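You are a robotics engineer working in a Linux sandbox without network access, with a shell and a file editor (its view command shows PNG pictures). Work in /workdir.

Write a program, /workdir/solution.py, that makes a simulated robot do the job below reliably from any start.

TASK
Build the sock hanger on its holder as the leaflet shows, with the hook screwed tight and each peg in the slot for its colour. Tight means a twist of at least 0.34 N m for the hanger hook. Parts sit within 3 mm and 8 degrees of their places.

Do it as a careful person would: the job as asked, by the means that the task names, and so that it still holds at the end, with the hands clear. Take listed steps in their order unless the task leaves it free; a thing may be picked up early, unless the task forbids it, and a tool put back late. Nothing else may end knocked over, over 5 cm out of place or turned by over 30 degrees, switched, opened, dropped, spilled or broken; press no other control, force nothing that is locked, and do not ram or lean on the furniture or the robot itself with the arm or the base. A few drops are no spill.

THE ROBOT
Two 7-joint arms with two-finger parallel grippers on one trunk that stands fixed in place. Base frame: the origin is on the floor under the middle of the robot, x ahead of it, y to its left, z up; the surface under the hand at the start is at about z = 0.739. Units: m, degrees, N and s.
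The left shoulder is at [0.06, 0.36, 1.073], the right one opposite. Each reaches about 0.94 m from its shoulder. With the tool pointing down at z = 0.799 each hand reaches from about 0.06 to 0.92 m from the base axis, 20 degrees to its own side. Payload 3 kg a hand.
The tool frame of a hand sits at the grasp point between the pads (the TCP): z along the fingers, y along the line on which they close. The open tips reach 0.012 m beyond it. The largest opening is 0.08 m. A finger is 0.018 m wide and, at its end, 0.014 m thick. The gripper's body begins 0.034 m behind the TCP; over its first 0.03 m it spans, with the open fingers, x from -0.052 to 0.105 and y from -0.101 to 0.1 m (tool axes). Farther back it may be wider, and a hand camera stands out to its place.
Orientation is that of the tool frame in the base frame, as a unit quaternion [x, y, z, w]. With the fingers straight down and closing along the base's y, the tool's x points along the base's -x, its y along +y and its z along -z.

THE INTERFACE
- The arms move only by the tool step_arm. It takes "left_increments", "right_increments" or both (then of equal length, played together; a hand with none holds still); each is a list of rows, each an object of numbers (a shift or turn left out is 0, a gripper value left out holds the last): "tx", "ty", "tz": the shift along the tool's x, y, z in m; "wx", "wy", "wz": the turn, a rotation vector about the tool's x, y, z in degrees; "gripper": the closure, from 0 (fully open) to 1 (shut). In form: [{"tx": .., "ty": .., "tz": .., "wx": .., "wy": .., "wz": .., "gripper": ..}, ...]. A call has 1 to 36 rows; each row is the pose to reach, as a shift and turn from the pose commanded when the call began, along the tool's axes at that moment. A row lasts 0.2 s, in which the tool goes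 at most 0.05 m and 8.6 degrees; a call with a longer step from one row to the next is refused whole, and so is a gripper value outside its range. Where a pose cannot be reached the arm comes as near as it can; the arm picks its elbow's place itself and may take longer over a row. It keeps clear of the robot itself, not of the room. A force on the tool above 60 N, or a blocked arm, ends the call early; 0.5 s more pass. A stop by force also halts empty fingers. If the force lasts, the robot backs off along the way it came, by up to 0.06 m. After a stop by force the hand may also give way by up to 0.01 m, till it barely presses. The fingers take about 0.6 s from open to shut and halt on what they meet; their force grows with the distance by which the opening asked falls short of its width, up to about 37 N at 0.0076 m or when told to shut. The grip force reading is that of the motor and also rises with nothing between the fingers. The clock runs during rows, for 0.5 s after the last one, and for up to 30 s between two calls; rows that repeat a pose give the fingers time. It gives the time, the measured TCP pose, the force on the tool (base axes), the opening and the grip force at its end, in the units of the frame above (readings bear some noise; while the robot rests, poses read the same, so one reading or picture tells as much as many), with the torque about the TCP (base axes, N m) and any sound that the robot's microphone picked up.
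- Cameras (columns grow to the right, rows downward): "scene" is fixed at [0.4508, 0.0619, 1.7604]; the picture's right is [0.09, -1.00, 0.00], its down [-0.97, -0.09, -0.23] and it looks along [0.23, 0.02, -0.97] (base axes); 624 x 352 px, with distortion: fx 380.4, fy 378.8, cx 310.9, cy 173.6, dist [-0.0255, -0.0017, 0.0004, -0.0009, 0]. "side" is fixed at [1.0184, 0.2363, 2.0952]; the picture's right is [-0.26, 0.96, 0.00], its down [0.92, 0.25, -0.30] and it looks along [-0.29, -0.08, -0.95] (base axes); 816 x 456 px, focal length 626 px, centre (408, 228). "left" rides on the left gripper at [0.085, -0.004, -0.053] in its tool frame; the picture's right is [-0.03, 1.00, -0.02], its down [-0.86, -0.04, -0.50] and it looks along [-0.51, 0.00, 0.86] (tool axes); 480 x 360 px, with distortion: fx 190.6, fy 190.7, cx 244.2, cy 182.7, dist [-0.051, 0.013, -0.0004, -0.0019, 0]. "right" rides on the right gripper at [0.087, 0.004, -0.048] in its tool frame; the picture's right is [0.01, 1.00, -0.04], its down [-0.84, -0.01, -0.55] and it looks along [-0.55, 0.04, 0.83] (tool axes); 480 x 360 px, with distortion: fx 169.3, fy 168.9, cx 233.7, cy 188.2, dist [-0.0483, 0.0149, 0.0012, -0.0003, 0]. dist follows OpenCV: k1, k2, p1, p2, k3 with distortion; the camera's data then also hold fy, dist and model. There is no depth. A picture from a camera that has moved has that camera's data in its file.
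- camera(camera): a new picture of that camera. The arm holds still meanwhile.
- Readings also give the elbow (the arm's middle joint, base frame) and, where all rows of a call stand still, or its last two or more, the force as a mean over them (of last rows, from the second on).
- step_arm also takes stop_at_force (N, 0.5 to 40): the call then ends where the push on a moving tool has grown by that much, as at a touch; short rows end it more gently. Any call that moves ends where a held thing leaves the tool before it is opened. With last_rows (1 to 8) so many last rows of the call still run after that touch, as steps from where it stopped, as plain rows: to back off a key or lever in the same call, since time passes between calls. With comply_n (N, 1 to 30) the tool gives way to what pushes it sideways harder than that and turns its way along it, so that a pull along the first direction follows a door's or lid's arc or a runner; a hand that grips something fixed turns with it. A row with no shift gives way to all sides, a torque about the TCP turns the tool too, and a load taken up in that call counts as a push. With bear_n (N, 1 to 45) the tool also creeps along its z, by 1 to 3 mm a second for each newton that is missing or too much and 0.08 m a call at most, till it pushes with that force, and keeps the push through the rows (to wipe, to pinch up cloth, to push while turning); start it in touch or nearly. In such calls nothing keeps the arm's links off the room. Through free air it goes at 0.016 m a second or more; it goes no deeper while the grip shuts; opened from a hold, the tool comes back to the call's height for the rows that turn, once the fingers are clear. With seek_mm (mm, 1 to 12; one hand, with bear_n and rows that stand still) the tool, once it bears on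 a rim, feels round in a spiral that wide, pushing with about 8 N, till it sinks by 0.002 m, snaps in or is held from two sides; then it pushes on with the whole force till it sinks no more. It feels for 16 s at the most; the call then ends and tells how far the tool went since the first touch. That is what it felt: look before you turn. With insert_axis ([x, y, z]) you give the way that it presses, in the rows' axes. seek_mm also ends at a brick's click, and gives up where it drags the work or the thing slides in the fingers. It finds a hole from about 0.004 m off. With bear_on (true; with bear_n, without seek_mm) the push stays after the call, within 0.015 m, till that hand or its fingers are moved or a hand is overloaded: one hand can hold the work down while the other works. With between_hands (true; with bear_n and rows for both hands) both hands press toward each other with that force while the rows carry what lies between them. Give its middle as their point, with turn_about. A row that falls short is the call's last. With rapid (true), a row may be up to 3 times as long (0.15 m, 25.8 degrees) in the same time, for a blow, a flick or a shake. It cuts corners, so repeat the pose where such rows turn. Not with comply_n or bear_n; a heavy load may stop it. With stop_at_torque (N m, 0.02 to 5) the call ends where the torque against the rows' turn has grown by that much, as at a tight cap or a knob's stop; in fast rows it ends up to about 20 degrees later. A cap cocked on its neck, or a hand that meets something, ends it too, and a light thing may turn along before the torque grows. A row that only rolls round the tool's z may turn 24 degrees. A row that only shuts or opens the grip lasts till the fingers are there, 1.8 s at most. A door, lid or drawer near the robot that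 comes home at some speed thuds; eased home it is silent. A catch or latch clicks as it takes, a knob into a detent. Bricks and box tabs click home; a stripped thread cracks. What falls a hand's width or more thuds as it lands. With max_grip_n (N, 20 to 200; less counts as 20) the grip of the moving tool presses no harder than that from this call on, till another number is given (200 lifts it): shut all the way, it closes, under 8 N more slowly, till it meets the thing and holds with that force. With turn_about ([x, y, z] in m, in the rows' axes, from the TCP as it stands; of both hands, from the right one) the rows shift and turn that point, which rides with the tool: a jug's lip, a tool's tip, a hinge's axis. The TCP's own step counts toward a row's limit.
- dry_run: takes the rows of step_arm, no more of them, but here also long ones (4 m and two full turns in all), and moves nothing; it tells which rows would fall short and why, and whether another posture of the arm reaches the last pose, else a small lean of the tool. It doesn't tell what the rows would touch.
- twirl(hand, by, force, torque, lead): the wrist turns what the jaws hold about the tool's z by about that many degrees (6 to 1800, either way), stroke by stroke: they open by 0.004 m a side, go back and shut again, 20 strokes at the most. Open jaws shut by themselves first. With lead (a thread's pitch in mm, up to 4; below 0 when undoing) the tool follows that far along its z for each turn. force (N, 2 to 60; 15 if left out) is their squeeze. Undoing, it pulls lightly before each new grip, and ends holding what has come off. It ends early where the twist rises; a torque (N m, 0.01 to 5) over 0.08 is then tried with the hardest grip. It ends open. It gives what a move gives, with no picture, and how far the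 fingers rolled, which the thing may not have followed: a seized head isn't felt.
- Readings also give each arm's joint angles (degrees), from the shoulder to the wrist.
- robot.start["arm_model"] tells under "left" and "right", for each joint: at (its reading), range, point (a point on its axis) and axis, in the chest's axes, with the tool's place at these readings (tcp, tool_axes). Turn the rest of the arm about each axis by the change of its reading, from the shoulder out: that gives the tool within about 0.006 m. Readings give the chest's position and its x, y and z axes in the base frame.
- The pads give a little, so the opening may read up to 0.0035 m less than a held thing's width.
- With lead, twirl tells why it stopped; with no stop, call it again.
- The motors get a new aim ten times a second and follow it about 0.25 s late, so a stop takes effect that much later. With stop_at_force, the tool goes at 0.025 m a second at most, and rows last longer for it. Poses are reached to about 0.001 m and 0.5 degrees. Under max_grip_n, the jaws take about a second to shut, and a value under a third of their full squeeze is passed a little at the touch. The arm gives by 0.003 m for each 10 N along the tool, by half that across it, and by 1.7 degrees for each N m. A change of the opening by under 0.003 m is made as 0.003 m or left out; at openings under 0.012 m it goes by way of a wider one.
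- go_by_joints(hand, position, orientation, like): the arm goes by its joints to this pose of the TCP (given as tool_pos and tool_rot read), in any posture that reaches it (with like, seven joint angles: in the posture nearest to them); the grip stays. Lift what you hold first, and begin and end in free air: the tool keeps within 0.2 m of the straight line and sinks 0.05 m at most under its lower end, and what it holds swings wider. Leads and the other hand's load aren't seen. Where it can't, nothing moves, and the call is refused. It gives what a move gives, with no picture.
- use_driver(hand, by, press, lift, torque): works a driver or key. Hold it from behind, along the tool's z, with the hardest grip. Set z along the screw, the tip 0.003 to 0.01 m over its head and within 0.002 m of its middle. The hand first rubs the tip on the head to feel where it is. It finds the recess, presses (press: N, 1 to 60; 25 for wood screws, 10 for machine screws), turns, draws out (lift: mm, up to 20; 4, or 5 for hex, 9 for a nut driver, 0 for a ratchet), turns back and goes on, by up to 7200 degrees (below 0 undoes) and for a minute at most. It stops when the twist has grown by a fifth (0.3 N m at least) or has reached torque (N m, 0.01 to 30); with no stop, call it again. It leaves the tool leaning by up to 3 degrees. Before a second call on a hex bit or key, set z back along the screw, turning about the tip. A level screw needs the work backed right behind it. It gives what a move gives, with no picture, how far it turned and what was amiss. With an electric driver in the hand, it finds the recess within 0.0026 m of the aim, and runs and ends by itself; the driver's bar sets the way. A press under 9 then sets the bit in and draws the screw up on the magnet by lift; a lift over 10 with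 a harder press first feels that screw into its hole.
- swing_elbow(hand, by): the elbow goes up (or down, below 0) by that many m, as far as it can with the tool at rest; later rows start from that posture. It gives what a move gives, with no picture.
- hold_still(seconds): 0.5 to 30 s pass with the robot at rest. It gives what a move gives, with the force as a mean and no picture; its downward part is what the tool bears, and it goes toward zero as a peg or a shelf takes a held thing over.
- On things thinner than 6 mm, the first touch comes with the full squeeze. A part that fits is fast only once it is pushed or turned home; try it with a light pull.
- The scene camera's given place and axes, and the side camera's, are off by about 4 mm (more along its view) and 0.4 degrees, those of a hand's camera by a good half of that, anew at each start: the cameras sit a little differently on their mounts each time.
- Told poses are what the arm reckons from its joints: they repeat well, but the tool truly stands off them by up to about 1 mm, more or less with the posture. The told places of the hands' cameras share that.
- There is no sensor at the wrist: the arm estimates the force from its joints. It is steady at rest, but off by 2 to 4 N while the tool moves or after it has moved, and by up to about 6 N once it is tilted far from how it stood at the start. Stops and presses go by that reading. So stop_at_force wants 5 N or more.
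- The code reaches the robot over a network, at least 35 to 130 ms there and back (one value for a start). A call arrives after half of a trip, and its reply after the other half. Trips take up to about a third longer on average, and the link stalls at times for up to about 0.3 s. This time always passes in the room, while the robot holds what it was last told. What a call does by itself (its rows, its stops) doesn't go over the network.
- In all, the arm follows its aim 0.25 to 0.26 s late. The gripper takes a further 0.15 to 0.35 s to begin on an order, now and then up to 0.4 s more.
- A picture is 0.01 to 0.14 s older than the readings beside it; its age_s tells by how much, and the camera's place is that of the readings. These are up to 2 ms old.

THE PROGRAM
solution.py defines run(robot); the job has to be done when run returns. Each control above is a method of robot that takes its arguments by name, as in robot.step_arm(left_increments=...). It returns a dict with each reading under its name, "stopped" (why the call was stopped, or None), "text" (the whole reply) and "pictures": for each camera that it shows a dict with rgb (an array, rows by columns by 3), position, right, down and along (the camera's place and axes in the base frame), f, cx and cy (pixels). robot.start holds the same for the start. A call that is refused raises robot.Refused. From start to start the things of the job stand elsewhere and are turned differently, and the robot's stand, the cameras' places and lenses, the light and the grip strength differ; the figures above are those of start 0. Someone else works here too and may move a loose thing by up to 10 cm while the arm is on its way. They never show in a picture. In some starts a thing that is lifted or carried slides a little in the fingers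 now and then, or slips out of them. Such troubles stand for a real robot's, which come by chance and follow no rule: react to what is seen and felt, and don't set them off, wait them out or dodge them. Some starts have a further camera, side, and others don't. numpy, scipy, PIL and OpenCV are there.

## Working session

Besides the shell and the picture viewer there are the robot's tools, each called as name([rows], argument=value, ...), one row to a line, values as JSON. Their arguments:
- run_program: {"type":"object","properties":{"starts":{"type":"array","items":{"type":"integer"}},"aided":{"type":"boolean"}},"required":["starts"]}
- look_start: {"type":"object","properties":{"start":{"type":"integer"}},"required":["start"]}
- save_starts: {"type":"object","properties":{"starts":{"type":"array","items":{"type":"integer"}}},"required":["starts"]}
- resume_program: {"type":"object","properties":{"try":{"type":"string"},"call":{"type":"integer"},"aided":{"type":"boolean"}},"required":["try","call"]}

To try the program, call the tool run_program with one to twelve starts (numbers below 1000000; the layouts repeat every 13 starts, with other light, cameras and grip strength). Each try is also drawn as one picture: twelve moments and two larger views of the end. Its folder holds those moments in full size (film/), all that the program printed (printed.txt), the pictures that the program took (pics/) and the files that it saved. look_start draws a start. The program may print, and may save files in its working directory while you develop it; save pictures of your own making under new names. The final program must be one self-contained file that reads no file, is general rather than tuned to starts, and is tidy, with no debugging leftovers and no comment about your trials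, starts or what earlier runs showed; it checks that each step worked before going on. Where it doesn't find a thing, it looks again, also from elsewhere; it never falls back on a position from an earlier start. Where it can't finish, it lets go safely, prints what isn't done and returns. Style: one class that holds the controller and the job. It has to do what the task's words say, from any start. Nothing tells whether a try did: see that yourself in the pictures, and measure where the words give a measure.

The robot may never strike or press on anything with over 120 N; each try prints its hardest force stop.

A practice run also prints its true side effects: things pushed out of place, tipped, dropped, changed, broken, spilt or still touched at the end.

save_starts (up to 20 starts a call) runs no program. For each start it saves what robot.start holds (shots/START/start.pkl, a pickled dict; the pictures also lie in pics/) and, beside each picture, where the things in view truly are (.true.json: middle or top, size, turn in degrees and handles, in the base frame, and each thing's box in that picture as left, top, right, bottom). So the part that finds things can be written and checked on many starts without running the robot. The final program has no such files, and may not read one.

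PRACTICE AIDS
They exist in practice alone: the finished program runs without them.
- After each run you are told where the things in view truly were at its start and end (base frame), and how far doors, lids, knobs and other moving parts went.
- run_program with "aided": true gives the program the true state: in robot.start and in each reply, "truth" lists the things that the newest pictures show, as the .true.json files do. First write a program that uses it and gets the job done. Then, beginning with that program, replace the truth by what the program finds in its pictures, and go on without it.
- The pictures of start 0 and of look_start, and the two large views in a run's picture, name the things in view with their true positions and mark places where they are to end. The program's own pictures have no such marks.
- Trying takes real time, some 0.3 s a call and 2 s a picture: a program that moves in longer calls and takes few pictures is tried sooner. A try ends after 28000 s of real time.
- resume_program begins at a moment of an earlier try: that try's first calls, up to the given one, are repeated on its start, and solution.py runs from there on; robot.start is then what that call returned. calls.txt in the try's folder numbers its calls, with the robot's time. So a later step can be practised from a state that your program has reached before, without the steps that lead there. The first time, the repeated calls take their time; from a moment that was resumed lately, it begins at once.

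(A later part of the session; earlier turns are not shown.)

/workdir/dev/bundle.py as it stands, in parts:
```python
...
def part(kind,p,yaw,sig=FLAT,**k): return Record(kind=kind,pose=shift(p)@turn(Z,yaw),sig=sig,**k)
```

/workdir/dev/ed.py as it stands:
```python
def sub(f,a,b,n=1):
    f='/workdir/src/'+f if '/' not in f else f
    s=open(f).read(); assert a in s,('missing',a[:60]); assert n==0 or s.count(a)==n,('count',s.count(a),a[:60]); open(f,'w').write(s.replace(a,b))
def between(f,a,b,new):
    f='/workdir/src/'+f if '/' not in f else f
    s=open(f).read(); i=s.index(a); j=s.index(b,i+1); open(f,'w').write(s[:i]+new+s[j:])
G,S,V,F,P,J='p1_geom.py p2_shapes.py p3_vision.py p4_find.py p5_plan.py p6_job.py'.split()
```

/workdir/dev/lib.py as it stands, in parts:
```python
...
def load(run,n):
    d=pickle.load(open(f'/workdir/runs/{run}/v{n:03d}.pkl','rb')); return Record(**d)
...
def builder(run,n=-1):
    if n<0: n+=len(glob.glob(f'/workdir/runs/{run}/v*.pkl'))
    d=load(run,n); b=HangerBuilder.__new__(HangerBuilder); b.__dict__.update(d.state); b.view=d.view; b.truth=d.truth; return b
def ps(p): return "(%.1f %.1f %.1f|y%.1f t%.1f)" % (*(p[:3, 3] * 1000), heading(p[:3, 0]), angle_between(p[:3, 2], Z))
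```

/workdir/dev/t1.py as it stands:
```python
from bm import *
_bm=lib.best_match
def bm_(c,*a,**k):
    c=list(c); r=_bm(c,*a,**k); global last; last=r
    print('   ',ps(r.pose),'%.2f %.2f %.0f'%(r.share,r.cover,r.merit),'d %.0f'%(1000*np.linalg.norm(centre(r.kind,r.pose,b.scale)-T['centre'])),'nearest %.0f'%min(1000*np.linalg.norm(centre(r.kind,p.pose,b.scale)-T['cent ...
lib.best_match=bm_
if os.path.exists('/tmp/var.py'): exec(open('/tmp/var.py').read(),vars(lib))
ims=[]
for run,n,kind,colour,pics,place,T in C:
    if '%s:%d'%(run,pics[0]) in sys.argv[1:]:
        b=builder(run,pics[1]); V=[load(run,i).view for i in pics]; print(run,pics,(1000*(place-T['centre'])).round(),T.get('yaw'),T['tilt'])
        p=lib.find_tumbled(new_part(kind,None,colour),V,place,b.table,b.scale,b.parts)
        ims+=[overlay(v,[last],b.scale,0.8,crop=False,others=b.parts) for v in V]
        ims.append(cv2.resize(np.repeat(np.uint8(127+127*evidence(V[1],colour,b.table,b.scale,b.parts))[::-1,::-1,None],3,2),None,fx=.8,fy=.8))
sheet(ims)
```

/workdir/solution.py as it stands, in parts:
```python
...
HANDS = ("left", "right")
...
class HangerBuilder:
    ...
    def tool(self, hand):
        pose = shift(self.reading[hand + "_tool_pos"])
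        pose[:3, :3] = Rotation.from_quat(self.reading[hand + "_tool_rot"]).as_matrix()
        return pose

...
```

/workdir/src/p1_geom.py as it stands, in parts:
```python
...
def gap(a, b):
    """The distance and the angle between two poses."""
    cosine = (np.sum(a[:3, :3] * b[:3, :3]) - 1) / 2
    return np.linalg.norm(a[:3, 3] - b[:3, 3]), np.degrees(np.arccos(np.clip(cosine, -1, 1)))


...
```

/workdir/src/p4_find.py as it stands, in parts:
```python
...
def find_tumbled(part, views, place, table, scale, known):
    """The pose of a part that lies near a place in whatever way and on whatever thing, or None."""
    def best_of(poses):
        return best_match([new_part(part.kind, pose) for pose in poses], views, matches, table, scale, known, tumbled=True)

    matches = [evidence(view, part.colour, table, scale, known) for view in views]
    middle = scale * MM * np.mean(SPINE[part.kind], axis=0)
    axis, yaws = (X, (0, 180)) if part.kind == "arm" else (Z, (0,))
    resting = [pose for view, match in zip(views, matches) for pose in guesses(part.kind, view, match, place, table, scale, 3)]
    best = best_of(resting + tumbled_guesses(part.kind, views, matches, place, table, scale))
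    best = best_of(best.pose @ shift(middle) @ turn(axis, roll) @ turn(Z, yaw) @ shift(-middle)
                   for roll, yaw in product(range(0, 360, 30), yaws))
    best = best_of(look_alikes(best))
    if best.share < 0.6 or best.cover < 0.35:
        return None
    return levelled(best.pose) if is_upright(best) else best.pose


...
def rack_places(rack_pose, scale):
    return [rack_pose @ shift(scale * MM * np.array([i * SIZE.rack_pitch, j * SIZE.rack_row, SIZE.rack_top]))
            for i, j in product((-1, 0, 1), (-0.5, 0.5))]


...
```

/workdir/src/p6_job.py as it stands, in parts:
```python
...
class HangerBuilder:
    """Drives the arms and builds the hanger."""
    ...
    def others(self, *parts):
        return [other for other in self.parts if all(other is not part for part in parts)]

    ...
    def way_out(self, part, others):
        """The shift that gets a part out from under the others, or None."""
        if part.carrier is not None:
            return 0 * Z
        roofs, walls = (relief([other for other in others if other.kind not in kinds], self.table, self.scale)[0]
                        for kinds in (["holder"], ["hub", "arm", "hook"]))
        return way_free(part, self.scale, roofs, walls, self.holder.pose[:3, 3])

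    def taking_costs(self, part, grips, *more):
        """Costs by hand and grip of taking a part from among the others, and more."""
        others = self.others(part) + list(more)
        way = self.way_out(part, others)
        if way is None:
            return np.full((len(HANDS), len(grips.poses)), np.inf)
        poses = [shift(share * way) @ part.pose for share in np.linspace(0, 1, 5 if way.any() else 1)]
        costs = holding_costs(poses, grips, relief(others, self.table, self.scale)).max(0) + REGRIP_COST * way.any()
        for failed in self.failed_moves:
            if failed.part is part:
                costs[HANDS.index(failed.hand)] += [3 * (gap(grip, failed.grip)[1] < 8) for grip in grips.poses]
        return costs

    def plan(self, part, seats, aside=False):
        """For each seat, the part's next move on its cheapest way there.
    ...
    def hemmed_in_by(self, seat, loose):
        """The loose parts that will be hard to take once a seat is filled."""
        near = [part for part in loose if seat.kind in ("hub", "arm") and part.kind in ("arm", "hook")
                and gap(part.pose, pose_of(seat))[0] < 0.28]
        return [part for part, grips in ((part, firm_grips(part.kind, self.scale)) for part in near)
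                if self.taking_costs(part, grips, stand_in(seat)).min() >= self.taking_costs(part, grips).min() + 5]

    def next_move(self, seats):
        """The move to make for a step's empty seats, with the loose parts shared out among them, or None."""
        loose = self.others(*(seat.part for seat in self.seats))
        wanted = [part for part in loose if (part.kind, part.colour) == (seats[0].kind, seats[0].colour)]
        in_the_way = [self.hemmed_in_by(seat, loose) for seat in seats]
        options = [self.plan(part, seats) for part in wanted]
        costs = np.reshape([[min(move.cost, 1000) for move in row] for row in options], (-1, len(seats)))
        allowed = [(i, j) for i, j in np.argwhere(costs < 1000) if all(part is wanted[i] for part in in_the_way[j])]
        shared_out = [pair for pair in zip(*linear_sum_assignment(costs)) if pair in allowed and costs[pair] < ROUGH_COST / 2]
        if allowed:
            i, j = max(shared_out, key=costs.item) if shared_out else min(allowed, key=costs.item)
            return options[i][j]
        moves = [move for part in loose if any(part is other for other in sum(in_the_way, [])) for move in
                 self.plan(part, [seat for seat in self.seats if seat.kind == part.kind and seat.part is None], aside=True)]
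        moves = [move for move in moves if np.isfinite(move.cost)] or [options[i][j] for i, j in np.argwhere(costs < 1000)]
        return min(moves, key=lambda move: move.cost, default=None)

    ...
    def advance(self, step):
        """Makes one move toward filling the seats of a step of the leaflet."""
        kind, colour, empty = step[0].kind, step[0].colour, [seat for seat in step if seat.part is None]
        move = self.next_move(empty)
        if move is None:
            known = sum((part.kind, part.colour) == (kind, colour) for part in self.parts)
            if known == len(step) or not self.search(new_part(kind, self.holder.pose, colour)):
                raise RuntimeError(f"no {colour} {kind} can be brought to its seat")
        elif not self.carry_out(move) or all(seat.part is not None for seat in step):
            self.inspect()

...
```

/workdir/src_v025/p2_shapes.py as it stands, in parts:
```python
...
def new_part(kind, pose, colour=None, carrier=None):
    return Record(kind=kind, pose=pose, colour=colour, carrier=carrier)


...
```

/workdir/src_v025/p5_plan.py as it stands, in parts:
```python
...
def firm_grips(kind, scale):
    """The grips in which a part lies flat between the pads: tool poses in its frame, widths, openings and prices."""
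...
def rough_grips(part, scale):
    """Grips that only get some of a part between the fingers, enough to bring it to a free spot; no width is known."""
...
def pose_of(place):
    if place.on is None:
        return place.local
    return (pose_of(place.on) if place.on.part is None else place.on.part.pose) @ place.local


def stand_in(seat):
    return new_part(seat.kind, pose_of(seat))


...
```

View /workdir/tmp/a.png

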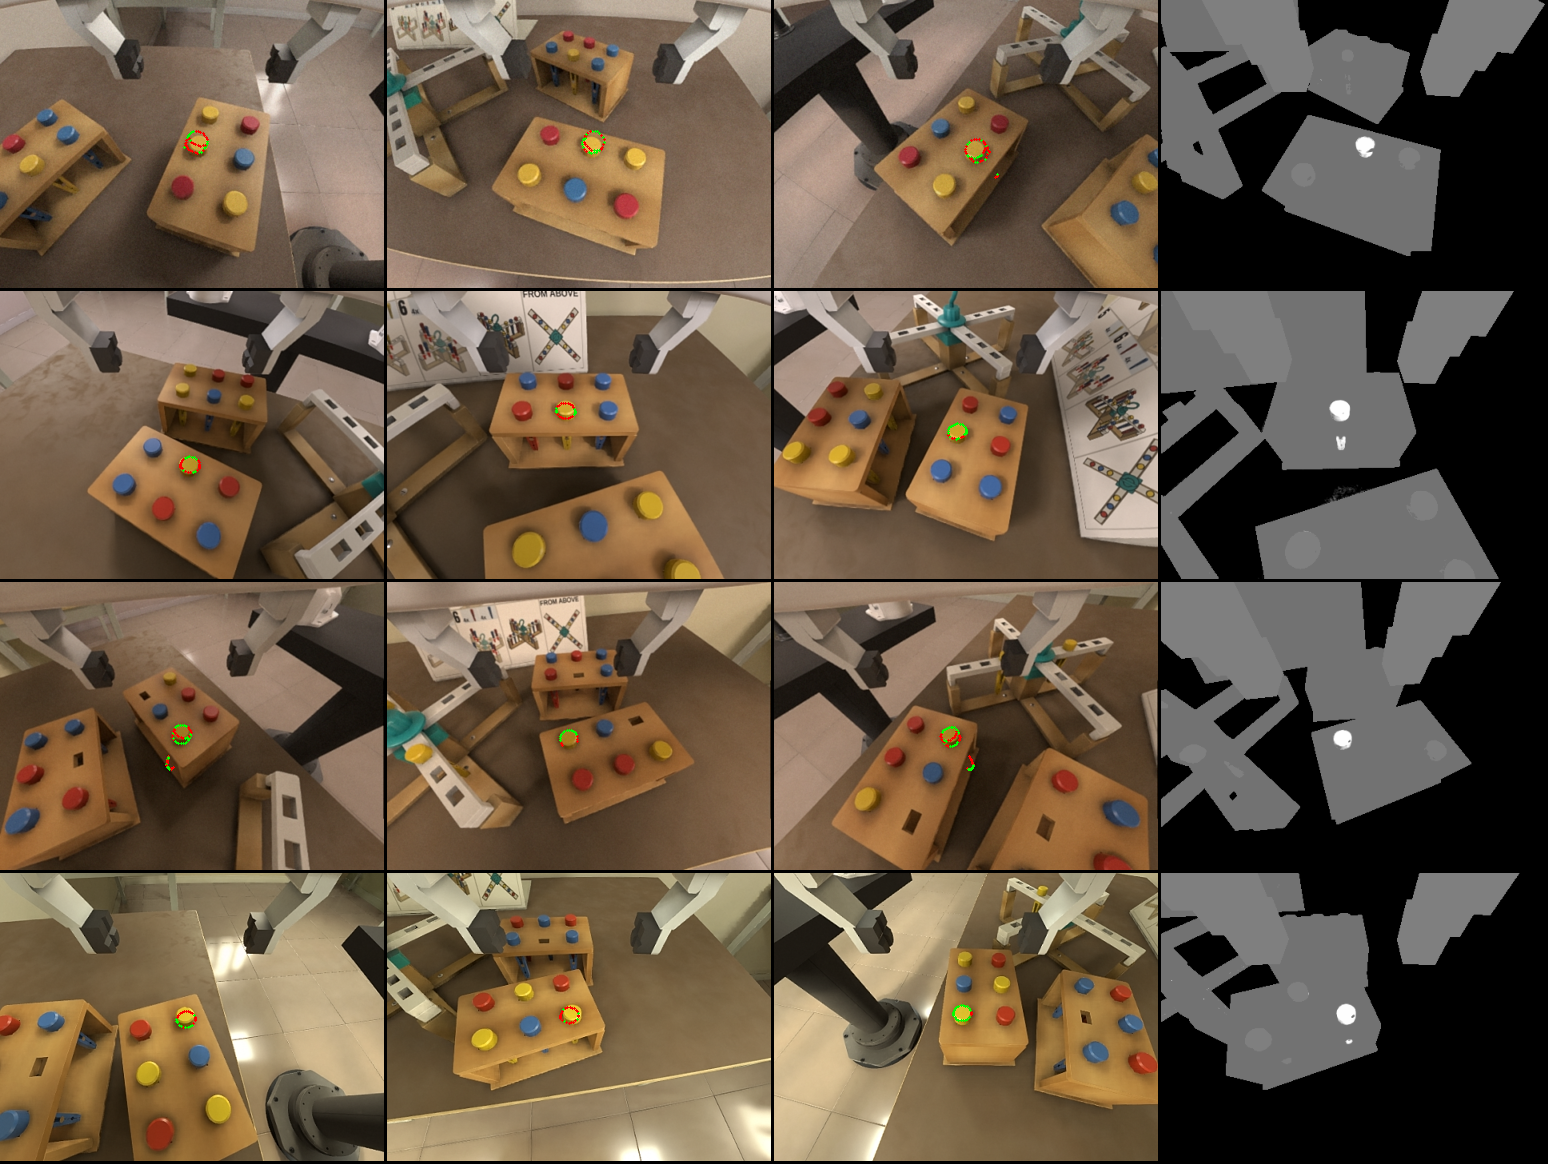

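```bash
cd /workdir && cat > /tmp/e.py <<'EOF'
exec(open('/workdir/dev/ed.py').read())
sub(F,'''    best = best_of(resting + tumbled''','''    resting += [pose for rack in known if (rack.kind, part.kind) == ("rack", "peg")
                for pose in rack_places(rack.pose, scale) if np.linalg.norm(pose[:3, 3] - place) < 0.05]
    best = best_of(resting + tumbled''')
EOF
python3 /tmp/e.py; dev/bm2 peg; cd dev; OMP_NUM_THREADS=1 python3 t1.py 020_start3:61 020_start8:52 020_start8:72 023_start20:59; cat ../src/p3_vision.py
```

```text
8 8 2.509277790784836
8 8 2.5526576042175293
020_start3 [61, 62, 63] [-1.  2. 42.] 74.0 0
    (635.2 -222.1 813.1|y81.9 t1.2) 0.70 0.78 560 d 2 nearest 2
    (635.0 -222.2 813.1|y-166.6 t1.0) 0.70 0.78 549 d 2 nearest 2
    (635.0 -222.3 813.1|y-168.2 t0.8) 0.67 0.78 510 d 2 nearest 2
020_start8 [52, 53, 54] [ 1. -6. 36.] 89.0 0
    (789.0 -59.9 825.1|y121.6 t2.0) 0.75 0.88 928 d 3 nearest 3
    (789.1 -59.9 825.1|y158.6 t1.8) 0.75 0.88 919 d 3 nearest 3
    (789.1 -59.9 825.1|y-163.6 t1.6) 0.76 0.89 944 d 3 nearest 3
020_start8 [72, 73, 74] [ 3.  2. 36.] 104.0 0
    (672.8 -36.4 826.1|y106.5 t1.2) 0.79 0.85 727 d 1 nearest 1
    (672.8 -36.5 826.1|y141.1 t2.1) 0.80 0.85 748 d 2 nearest 2
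    (672.8 -36.5 826.1|y145.7 t1.9) 0.81 0.85 761 d 2 nearest 2
023_start20 [59, 60, 61] [-2. -1. 37.] 105.0 0
    (641.6 -158.9 809.7|y98.4 t0.7) 0.87 0.90 1211 d 1 nearest 1
    (641.5 -158.9 809.7|y-180.0 t0.3) 0.87 0.89 1218 d 1 nearest 1
    (641.5 -158.9 809.7|y171.4 t0.6) 0.87 0.89 1205 d 1 nearest 1
# ---------------------------------------------------------------------------- pictures

def make_view(picture, hand=None, tool=None, opening=0.0, mount=None, balance=1.0):
    """A picture with its camera; mount holds the correction that all views of a camera share."""
    u, _, vt = np.linalg.svd(np.array([picture["right"], picture["down"], picture["along"]]).T)
    told = shift(picture["position"])
    told[:3, :3] = u @ vt
    rgb = np.asarray(picture["rgb"])
    return Record(rgb=rgb, told=told, hand=hand, tool=tool, opening=opening, balance=balance,
                  mount=np.eye(4) if mount is None else mount,
                  focal=np.array([picture["f"], picture.get("fy", picture["f"])]),
                  centre=np.array([picture["cx"], picture["cy"]]) - PIXEL_OFFSET,
                  distortion=np.array(picture.get("dist", np.zeros(5)), float))


def camera_of(view):
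    return view.told @ view.mount


def project(view, points):
    """Pixels of points, and whether they fall within the picture."""
    local = apply(inverse(camera_of(view)), points)
    depth = np.maximum(local[..., 2], 1e-4)
    x, y = (local[..., 0] / depth).clip(-9, 9), (local[..., 1] / depth).clip(-9, 9)
    k1, k2, p1, p2, k3 = view.distortion
    r2 = np.minimum(x * x + y * y, 5.0)
    gain = 1 + r2 * (k1 + r2 * (k2 + r2 * k3))
    pixels = np.stack([x * gain + 2 * p1 * x * y + p2 * (r2 + 2 * x * x),
                       y * gain + 2 * p2 * x * y + p1 * (r2 + 2 * y * y)], -1) * view.focal + view.centre
    limit = np.array(view.rgb.shape[1::-1]) - 4
    return pixels, (r2 < 4.0) & (pixels > 3).all(-1) & (pixels < limit).all(-1)


def rays_of(view, pixels):
    normal = (np.reshape(pixels, (-1, 1, 2)) - view.centre) / view.focal
    normal = cv2.undistortPoints(normal, np.eye(3), view.distortion).reshape(-1, 2)
    return unit(np.c_[normal, np.ones(len(normal))] @ camera_of(view)[:3, :3].T)


def on_level(view, pixels, height):
    """Where the pixels' sight lines meet a level plane."""
    eye, rays = camera_of(view)[:3, 3], rays_of(view, pixels)
    return eye + rays * ((height - eye[2]) / np.minimum(rays[:, 2:], -1e-3))


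def sample(image, pixels):
    pixels = np.asarray(pixels, np.float32)
    grid = pixels.reshape(-1, pixels.shape[-2], 2)
    values = cv2.remap(image, grid, None, cv2.INTER_LINEAR, borderMode=cv2.BORDER_REPLICATE)
    return values.reshape(pixels.shape[:-1] + image.shape[2:])


def in_sight(view, points, parts, scale):
    """Which points the picture shows, hidden neither by the fingers nor by the parts."""
    eye = camera_of(view)[:3, 3]
    seen = project(view, points)[1]
    if view.tool is not None:
        into = inverse(view.tool)
        body = [[(-0.03, -0.11, -0.1), (0.018, 0.11, -0.032)]]
        boxes = np.vstack([grown(finger_boxes(view.opening), 2 * MM), body])
        seen &= ~hidden_by(boxes, (), apply(into, eye), apply(into, points))
    for part in parts:
        shape, into = model(part.kind), inverse(part.pose)
        origin, local = apply(into, eye) / scale, apply(into, points) / scale
        rays = local - origin
        nearest = (-rays @ origin / (rays ** 2).sum(1)).clip(0, 1)
        near = seen & (np.linalg.norm(origin + nearest[:, None] * rays, axis=1) < shape.reach)
        if near.any():
            seen[near] = ~hidden_by(grown(shape.boxes, -MM), shape.cylinders + MM * np.array([-1, 1, -1]),
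                                    origin, local[near])
    return seen


def best_views(views, place, parts, scale):
    """The three views that show most of the ground round a place, from nearby and from above."""
    points = place + 0.035 * np.array(list(product(range(-2, 3), range(-2, 3), [0])))
    merits = []
    for view in views:
        toward = camera_of(view)[:3, 3] - place
        merits.append(in_sight(view, points, parts, scale).mean() ** 3 * toward[2] / (toward @ toward))
    return [views[n] for n in np.argsort(merits)[::-1][:3] if merits[n] >= 0.1 * max(merits)]


def outline(part, view, scale, others=()):
    """The part's edges that a view should show: points, tangents and their sample numbers."""
    shape = model(part.kind)
    eye = apply(inverse(part.pose), camera_of(view)[:3, 3]) / scale
    toward = eye - shape.points
    span = np.linalg.norm(toward, axis=1)
    sideways = unit(np.cross(shape.tangents, toward))
    across = np.cross(sideways, shape.tangents)
    facing = np.c_[(shape.normals_a * across).sum(1), (shape.normals_b * across).sum(1)]
    outward = shape.normals_a + shape.normals_b
    is_round, is_crease = ~outward.any(1), (facing > 0).all(1)
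    sideways[(sideways * outward).sum(1) < 0] *= -1
    points = shape.points + shape.radii[:, None] * np.where(is_crease[:, None], unit(outward), sideways)
    face_pixels = (facing * shape.widths).min(1) * view.focal[0] / span
    keep = np.where(is_crease, (face_pixels > 3.0) & (shape.radii < 1.5 * MM), is_round | (facing > 0).any(1))
    keep &= np.abs((shape.tangents * toward).sum(1)) < 0.97 * span
    numbers = np.flatnonzero(keep)
    points = apply(part.pose, scale * points[numbers])
    seen = in_sight(view, points, [part] + [p for p in others if p is not part], scale)
    return points[seen], shape.tangents[numbers[seen]] @ part.pose[:3, :3].T, numbers[seen]


def find_edges(view, points, tangents, reach):
    """Searches across each model edge for the picture's edge.

    Gives the offsets in pixels, the edges' strengths and how a point's offset changes as it moves.
    """
    pixels = project(view, points)[0]
    slopes = np.stack([project(view, points + 1e-4 * axis)[0] - pixels for axis in (X, Y, Z)], -1) / 1e-4
    along = unit(np.einsum("nij,nj->ni", slopes, tangents))
    across = along[:, ::-1] * (1, -1)
    steps = np.arange(-reach - 1.5, reach + 1.6, 0.5)
    line = pixels[:, None] + steps[:, None] * across[:, None]
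    image, blur = view.rgb.astype(np.float32), max(1.0, reach / 3)
    profile = np.mean([sample(image, line + side * along[:, None]) for side in (-1.5, -0.5, 0.5, 1.5)], 0)
    change = np.linalg.norm(ndimage.gaussian_filter1d(profile, blur, axis=1, order=1, mode="nearest"), axis=-1)
    change = (change * 24 / np.sqrt(profile.mean((1, 2)) + 44)[:, None])[:, 2:-2]
    before, here, after = change[:, :-2], change[:, 1:-1], change[:, 2:]
    steps = steps[3:-3]
    merit = here * ((here >= before) & (here > after)) * np.exp(-(steps / reach) ** 2)
    best = np.arange(len(points)), merit.argmax(1)
    bend = np.minimum(before[best] - 2 * here[best] + after[best], -1e-6)
    offsets = steps[best[1]] + (0.25 * (before[best] - after[best]) / bend).clip(-0.5, 0.5)
    return offsets, here[best] * (merit[best] > 0), np.einsum("ni,nij->nj", across, slopes)


def edge_weights(offsets, strengths, tolerance):
    return ((strengths - 2) / 8).clip(0, 1) / (1 + (offsets / tolerance) ** 2) ** 2


def fit(body, views, scale, freedom, reaches=(4, 3, 2, 2), others=(), frame=None, calibrate=False):
    """Moves parts, as one rigid body, so that their edges match the pictures.

    freedom holds the expected errors along (mm) and about (degrees) the axes of frame. With
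    calibrate, the scale and the camera's mount are fitted too. Gives the share of the edges
    that were found in place, their number, and the scale.
    """
    frame = shift(middle_of(body[0], scale)) if frame is None else frame
    mounts = list({id(view.mount): view.mount for view in views}.values())
    sigmas = [MM * np.array(freedom[:3]), np.radians(freedom[3:]), [0.03]]
    sigmas += [[3 * MM] * 3 + [0.005] * 3] * len(mounts) + [[0.25 * MM] * 3 + [0.0005] * 3] * len(views)
    stiffness = 1 / np.maximum(np.concatenate(sigmas if calibrate else sigmas[:2]), 1e-7) ** 2
    total = np.zeros(len(stiffness))
    for number, mount in enumerate(mounts if calibrate else ()):
        total[7 + 6 * number:][:6] = np.r_[mount[:3, 3], np.radians(rotation_of(mount))]
    found = expected = 0
    for reach in reaches:
        normal, right, found, expected = np.diag(stiffness), -stiffness * total, 0, 0
        for (number, view), part in product(enumerate(views), body):
            points, tangents, _ = outline(part, view, scale, [*body, *others])
            if len(points) < 4:
                continue
            offsets, strengths, slopes = find_edges(view, points, tangents, reach)
            rows = np.zeros((len(points), len(total)))
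            rows[:, :6] = motion_slopes(frame, points, slopes)
            if calibrate:
                shared = 7 + 6 * [mount is view.mount for mount in mounts].index(True)
                own = 7 + 6 * (len(mounts) + number)
                rows[:, 6] = (slopes * (points - part.pose[:3, 3])).sum(1)
                rows[:, shared:shared + 6] = rows[:, own:own + 6] = -motion_slopes(camera_of(view), points, slopes)
                offsets = offsets - rows[:, own:own + 6] @ total[own:own + 6]
            weights = edge_weights(offsets, strengths, reach / 2.5) * 2
            normal += rows.T @ (rows * weights[:, None])
            right += rows.T @ (weights * offsets)
            found += np.sum((np.abs(offsets) < 0.9) & (strengths > 3))
            expected += len(points)
        step = np.linalg.solve(normal, right)
        total += step
        motion = frame @ small_motion(step[:6]) @ inverse(frame)
        frame = frame @ shift(step[:3])
        for part in body:
            part.pose = motion @ part.pose
        if calibrate:
            scale *= 1 + step[6]
            for number, mount in enumerate(mounts):
                mount[:] = mount @ small_motion(step[7 + 6 * number:][:6])
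    return Record(share=found / max(expected, 1), count=found, scale=scale)


def small_motion(step):
    return shift(step[:3]) @ turn(np.degrees(step[3:]))


def motion_slopes(frame, points, slopes):
    return np.c_[slopes @ frame[:3, :3], np.cross(points - frame[:3, 3], slopes) @ frame[:3, :3]]
```

```bash
cd /workdir/dev && cat > t2.py <<'EOF'
from lib import *
run='026_start24'
b=builder(run,71); V=[load(run,n).view for n in (69,70,71)]
p=new_part('arm',None,'white'); p.pose=find_tumbled(p,V,np.array([.64,-.076,.7453]),b.table,b.scale,b.parts); b.parts.append(p); print(ps(p.pose))
pickle.dump({k:v for k,v in vars(b).items()},open('/tmp/b24.pkl','wb'))
print(b.way_out(p,b.others(p)))
g=firm_grips('arm',b.scale); r=rough_grips(p,b.scale)
print(b.taking_costs(p,g).min(),b.taking_costs(p,r).min(),len(r.poses))
allp=b.parts
for s in b.seats[1:5]:
    if s.part is not None:
        b.parts=[x for x in allp if x is not s.part]; print(s.name,ps(s.part.pose),b.taking_costs(p,g).min(),b.taking_costs(p,r).min())
EOF
OMP_NUM_THREADS=1 python3 t2.py; cat sim.py
```

```text
(625.6 -100.1 761.9|y59.1 t179.2)
[-0. -0.  0.]
inf inf 4754
arm 2 (676.4 -11.7 806.9|y131.7 t0.0) inf inf
arm 3 (669.2 -126.8 806.9|y-138.4 t0.0) inf 3.444121049199939
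arm 4 (782.8 -134.2 806.9|y-48.1 t0.0) inf inf
"""teleport simulation of the planner: sim.py STEPS RUN... | sim.py STEPS rand FIRST COUNT"""
from lib import *
def prepared(run):
    N=len(glob.glob(f'/workdir/runs/{run}/v*.pkl'))
    for n in range(13,N):
        b=builder(run,n)
        if b.ground is not None: break
    b.ground=table_top(b.parts,b.holder.pose[:3,3],b.scale)
    return b
def random_layout(seed):
    r=np.random.default_rng(seed); U=r.uniform
    b=HangerBuilder.__new__(HangerBuilder); b.table=U(.728,.75); b.scale=U(.96,1.04); b.failed_moves=[]; b.lost=[]
    F=shift((U(.69,.75),U(-.11,.17),b.table))@turn(Z,U(-8,8))
    b.holder=new_part('holder',F@turn(Z,45+U(-8,8)))
    b.leaflet=new_part('leaflet',F@shift((U(.19,.3),U(0,.1),0))@turn(Z,U(-4,4))@turn(Y,30))
    b.parts=[b.holder,b.leaflet]
    def free(p,m=1):
        pts=apply(p.pose,b.scale*part_points(p.kind)); return depth_in(relief(b.parts,b.table,b.scale)[m],pts).max()<0.5*MM
    for dx,yaw in ((.11,U(-35,35)),(-.09,U(-15,15))):
        for k in range(99):
            p=new_part('rack',F@shift((dx+U(-.03,.03),U(-.29,-.19),0))@turn(Z,90+yaw))
            if free(p): break
        b.parts+=[p]+[new_part('peg',pl,c,p) for pl,c in zip(rack_places(p.pose,b.scale),r.permutation(list(PEG_TINTS)*2))]
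    for kind in ['hub','hook']+['arm']*4:
        rest=[x for x in rests(kind) if (x[2,2]>.999 if kind!='hook' else abs(x[2,0])>.9)]
        while True:
            p=new_part(kind,F@shift((U(-.19,.2),U(-.09,.44),0))@turn(Z,U(0,360))@scaled(rest[r.integers(len(rest))],b.scale),'white' if kind=='arm' else 'teal')
            if free(p,0) and apply(inverse(F)@p.pose,part_points(kind))[:,0].min()>-.21 and np.linalg.norm(middle_of(p,1)[:2]-SHOULDER[:2])<0.87: break
        b.parts.append(p)
    b.ground=np.zeros(np.int32(cells_of(AREA[1])),np.uint8)
    cv2.fillConvexPoly(b.ground,cv2.convexHull(np.int32(cells_of(apply(F,[(x,y,0) for x in (-.17,.3) for y in (-.58,.58)]))[:,::-1])),1)
    return b
def play(b,last=3,verbose=True):
    steps=b.lay_out(['yellow','blue','red']); b.seats=sum(steps,[]); out=[]; t=time.time(); ok=True
    for seats in steps[:last]:
        for _ in range(12):
            empty=[s for s in seats if s.part is None]
            if not empty: break
            m=b.next_move(empty)
            if m is None: break
            w=b.way_out(m.part,b.others(m.part)); m.part.pose=pose_of(m.place); m.part.carrier=None
            if m.place.on is not None:
                m.place.part=m.part
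                if m.part.kind=='peg': m.part.carrier=m.place.on.part
            out.append('%s%s%s%.0f%s'%(m.part.kind[:2],m.hand[0].upper(),'~' if m.rough else '',m.cost,('' if hasattr(m.place,'name') else '>')+('x' if w.any() else '')))
        if any(s.part is None for s in seats):
            ok=False; out.append('FAIL '+' '.join(ps(p.pose) for p in b.others(*[s.part for s in b.seats]) if p.kind in ('hub','arm','hook'))); break
    print(' '.join(out),'[%.0fs]'%(time.time()-t),flush=True); return ok
def topview(b,extra=(),tool=None,opening=0.03,t=''):
    h=relief(b.parts+list(extra),b.table,b.scale)[0]-b.table
    im=cv2.applyColorMap(np.uint8(np.clip(h/0.12,0,1)*255),cv2.COLORMAP_TURBO)[...,::-1].copy(); im[h<1e-3]=40; im[(h<1e-3)&(b.ground==0)]=0
    for s in (1,-1):
        for r in (796,880): cv2.circle(im,tuple(np.int32(cells_of(SHOULDER*(1,s,1))[::-1]).tolist()),r,(90,90,160))
    if tool is not None:
        p,sp,_=hand_points(); p=apply(tool,p+np.outer(sp*opening,Y))
        for c in np.int32(cells_of(p)): cv2.circle(im,(int(c[1]),int(c[0])),1,(255,255,255),-1)
    return label(cv2.resize(im[60:660][::-1,::-1],None,fx=.27,fy=.27,interpolation=cv2.INTER_AREA),t)
if __name__=='__main__':
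    if sys.argv[2]=='rand':
        for s in range(int(sys.argv[3]),int(sys.argv[3])+int(sys.argv[4])):
            print(s,end=' '); play(random_layout(s),int(sys.argv[1]))
    else:
        for run in sys.argv[2:]:
            print(run[-7:],end=' '); play(prepared(run),int(sys.argv[1]))
```

```bash
cd /workdir && cat > /tmp/e.py <<'EOF'
exec(open('/workdir/dev/ed.py').read())
sub(J,'''    def taking_costs(self, part, grips, *more):
        """Costs by hand and grip of taking a part from among the others, and more."""
        others = self.others(part) + list(more)
''','''    def taking_costs(self, part, grips, others=None):
        """Costs by hand and grip of taking a part from among the others."""
        others = others or self.others(part)
''')
between(J,"        near = [part for part in loose if seat.kind in","    def next_move(",'''        def is_hemmed_in(part):
            grips = firm_grips(part.kind, self.scale)
            before, after = (self.taking_costs(part, grips, self.others(part) + more).min() for more in ([], [stand_in(seat)]))
            return after >= before + 5

        return [part for part in loose if seat.kind in ("hub", "arm") and part.kind in ("arm", "hook")
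                and gap(part.pose, pose_of(seat))[0] < 0.28 and is_hemmed_in(part)]

    def make_room(self, kind):
        """The move that takes a part off again because it hems a loose one of that kind in, or None."""
        filled = [seat for seat in self.seats if seat.part is not None]
        on_top = [seat for seat in filled if not any(other.on is seat or other.kind == "hook" for other in filled)]
        loose = [part for part in self.others(*(seat.part for seat in filled)) if part.kind == kind]
        for part, seat in product(loose, on_top):
            if np.isfinite(self.taking_costs(part, rough_grips(part, self.scale), self.others(part, seat.part))).any():
                seat.part.carrier = seat.on.part
                move = self.plan(seat.part, [seat], aside=True)[0]
                if np.isfinite(move.cost):
                    seat.part = None
                    return move
                seat.part.carrier = None
        return None

''')
sub(J,"        move = self.next_move(empty)\n","        move = self.next_move(empty) or self.make_room(kind)\n")
EOF
python3 /tmp/e.py; cat dev/x.py; tail -8 runs/026_start24/log.txt | cut -c1-120; grep -n "PIC 71" -B2 runs/026_start24/log.txt | cut -c1-80; cd dev; cat > t2.py <<'EOF'
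from lib import *
b=HangerBuilder.__new__(HangerBuilder); b.__dict__.update(pickle.load(open('/tmp/b24.pkl','rb')))
for _ in range(9):
    e=[s for s in b.seats[1:5] if s.part is None]
    if not e: break
    t=time.time(); m=b.next_move(e) or b.make_room('arm'); print(m.hand,m.rough,'%.1f'%m.cost,ps(m.part.pose),ps(pose_of(m.place)),getattr(m.place,'name',''),'%.0f'%(time.time()-t))
    m.part.pose=pose_of(m.place); m.part.carrier=None
    if m.place.on is not None: m.place.part=m.part
EOF
OMP_NUM_THREADS=1 python3 t2.py
```

```text
_build = HangerBuilder.build
def build(self):
    if self.reading["time_s"] < 1: return _build(self)
    restore(self, "020_start3", 78); self.aims = {h: self.tool(h) for h in HANDS}
    place = [s for s in self.seats if s.name == "blue peg of arm 4"][0]
    part = min((p for p in self.parts if p.kind == "peg"), key=lambda p: gap(p.pose, shift(0.02 * Z) @ pose_of(place))[0])
    print(self.sits(part, place, self.look("right")))
HangerBuilder.build = build
    take_note arm/white(625.6 -100.1 761.9|y59.1 t179.2) view71
  =search True cpu6.7
=advance None cpu6.8
advance [4]
  next_move [arm 1]
  =next_move None cpu6.2
#257  l 20r   [570.5 419.7 994.3] F [-2.1, 0.5, -0.4] Tz 0.16 w79.8/0 q [  6   0 -12 130   0  49 -76] t613  
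#258  l 9r   [ 550.   659.2 1061. ] F [-1.5, 0.4, -1.1] Tz -0.23 w79.8/0 q [ -7   5 -24 113   2  61 -33] t616  
654-        #255  l 7r  {'stop_at_force': 12} [614.1 -60.9 845.7] F [-1.9, 0.6, 
655-      =travel True 
656:      PIC 71 left
right False 6.0 (669.2 -126.8 806.9|y-138.4 t0.0) (730.0 -540.0 739.3|y-150.0 t0.0)  10
left True 56.4 (625.6 -100.1 761.9|y59.1 t179.2) (680.0 220.0 761.7|y30.0 t180.0)  4
right False 22.4 (680.0 220.0 761.7|y30.0 t180.0) (652.1 -483.7 809.2|y60.0 t90.0)  2
right False 8.2 (652.1 -483.7 809.2|y60.0 t90.0) (790.7 -17.9 806.9|y42.1 t0.0) arm 1 3
right False 0.0 (730.0 -540.0 739.3|y-150.0 t0.0) (670.2 -126.8 806.9|y-137.9 t0.0) arm 3 0
```

```bash
cd /workdir && cp /tmp/b24.pkl tmp/b24.pkl && cat > dev/x.py <<'EOF'

_survey, _rl, _lo = HangerBuilder.survey, HangerBuilder.read_leaflet, HangerBuilder.lay_out
def survey(self):
    if self.reading["time_s"] < 1: return _survey(self)
    d = pickle.load(open("/workdir/tmp/b24.pkl", "rb")); d.pop("view"); self.__dict__.update(d)
    self.aims = {h: self.tool(h) for h in HANDS}
    s = self.seats
    self.read_leaflet = lambda: None
    self.lay_out = lambda c: [s[:1], s[1:5], s[5:6], s[6:10], s[10:14], s[14:]]
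HangerBuilder.survey = survey
EOF
cat src/p*.py dev/debug.py dev/x.py > solution.py; tail -4 runs/026_start24/calls.txt | cut -c1-100
```

```text
255 595.3 s step_arm
256 595.4 s camera
257 612.8 s step_arm
258 615.9 s step_arm
```

resume_program(try="026_start24", call=256, aided=true)

```text
start 24: the program ran to its end; ended at 600 s after 4 calls; force stops 0; side effects: none; picture: runs/027_start24/film.png
truly, at the start (base frame, m): hanger hub middle [0.889, 0.288, 0.766], turned 89.0 degrees; hanger arm middle [0.684, -0.07, 0.751], turned 43.0 degrees; hanger arm middle [0.688, 0.132, 0.751], turned -95.0 degrees; hanger arm middle [0.871, -0.064, 0.751], turned 18.0 degrees; hanger arm middle [0.588, 0.045, 0.751], turned -90.0 degrees; hanger peg middle [0.593, -0.258, 0.787], turned 74.0 degrees; hanger peg middle [0.625, -0.312, 0.787], turned 74.0 degrees; hanger peg middle [0.815, -0.384, 0.787], turned 59.0 degrees; hanger peg middle [0.637, -0.27, 0.787], turned 74.0 degrees; hanger peg middle [0.754, -0.398, 0.787], turned 59.0 degrees; hanger peg middle [0.581, -0.299, 0.787], turned 74.0 degrees; hanger peg middle [0.798, -0.323, 0.787], turned 59.0 degrees; hanger peg middle [0.776, -0.36, 0.787], turned 59.0 degrees; hanger peg middle [0.613, -0.354, 0.787], turned 74.0 degrees; hanger peg middle [0.793, -0.421, 0.787], turned 59.0 degrees; hanger peg middle [0.569, -0.341, 0.787], turned 74.0 degrees
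truly, at the end (base frame, m): hanger hub middle [0.73, -0.073, 0.817], turned 42.0 degrees; hanger arm middle [0.625, -0.101, 0.751], turned 59.0 degrees; hanger arm middle [0.675, -0.012, 0.818], turned 132.0 degrees; hanger arm middle [0.785, -0.132, 0.818], turned -47.0 degrees; hanger arm middle [0.675, -0.127, 0.825], turned -136.0 degrees; hanger peg middle [0.593, -0.258, 0.787], turned 74.0 degrees; hanger peg middle [0.625, -0.312, 0.787], turned 74.0 degrees; hanger peg middle [0.815, -0.384, 0.787], turned 59.0 degrees; hanger peg middle [0.637, -0.27, 0.787], turned 74.0 degrees; hanger peg middle [0.754, -0.398, 0.787], turned 59.0 degrees; hanger peg middle [0.581, -0.299, 0.787], turned 74.0 degrees; hanger peg middle [0.798, -0.323, 0.787], turned 59.0 degrees; hanger peg middle [0.776, -0.36, 0.787], turned 59.0 degrees; hanger peg middle [0.613, -0.354, 0.787], turned 74.0 degrees; hanger peg middle [0.793, -0.421, 0.787], turned 59.0 degrees; hanger peg middle [0.569, -0.341, 0.787], turned 74.0 degrees
^^^^^^^^^^^^^^^^^^^^^^^^^^^^^^^^^^^^^^^^^^^^^^^^^^^^^^^^^^^^^^^^^^^^^^^^^^^^^^^^^^^^^^^^^^^^^^^^^^^^^^^^^^^^^^^^^^^^^^^^^^^^^^^^^^^^^
AttributeError: Can't get local object 'survey.<locals>.<lambda>'
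```

```bash
cd /workdir && cat src/p*.py dev/debug.py > solution.py; rm -rf runs/00* runs/01[0-9]_*; du -sh runs
```

```text
7.7G	runs
```

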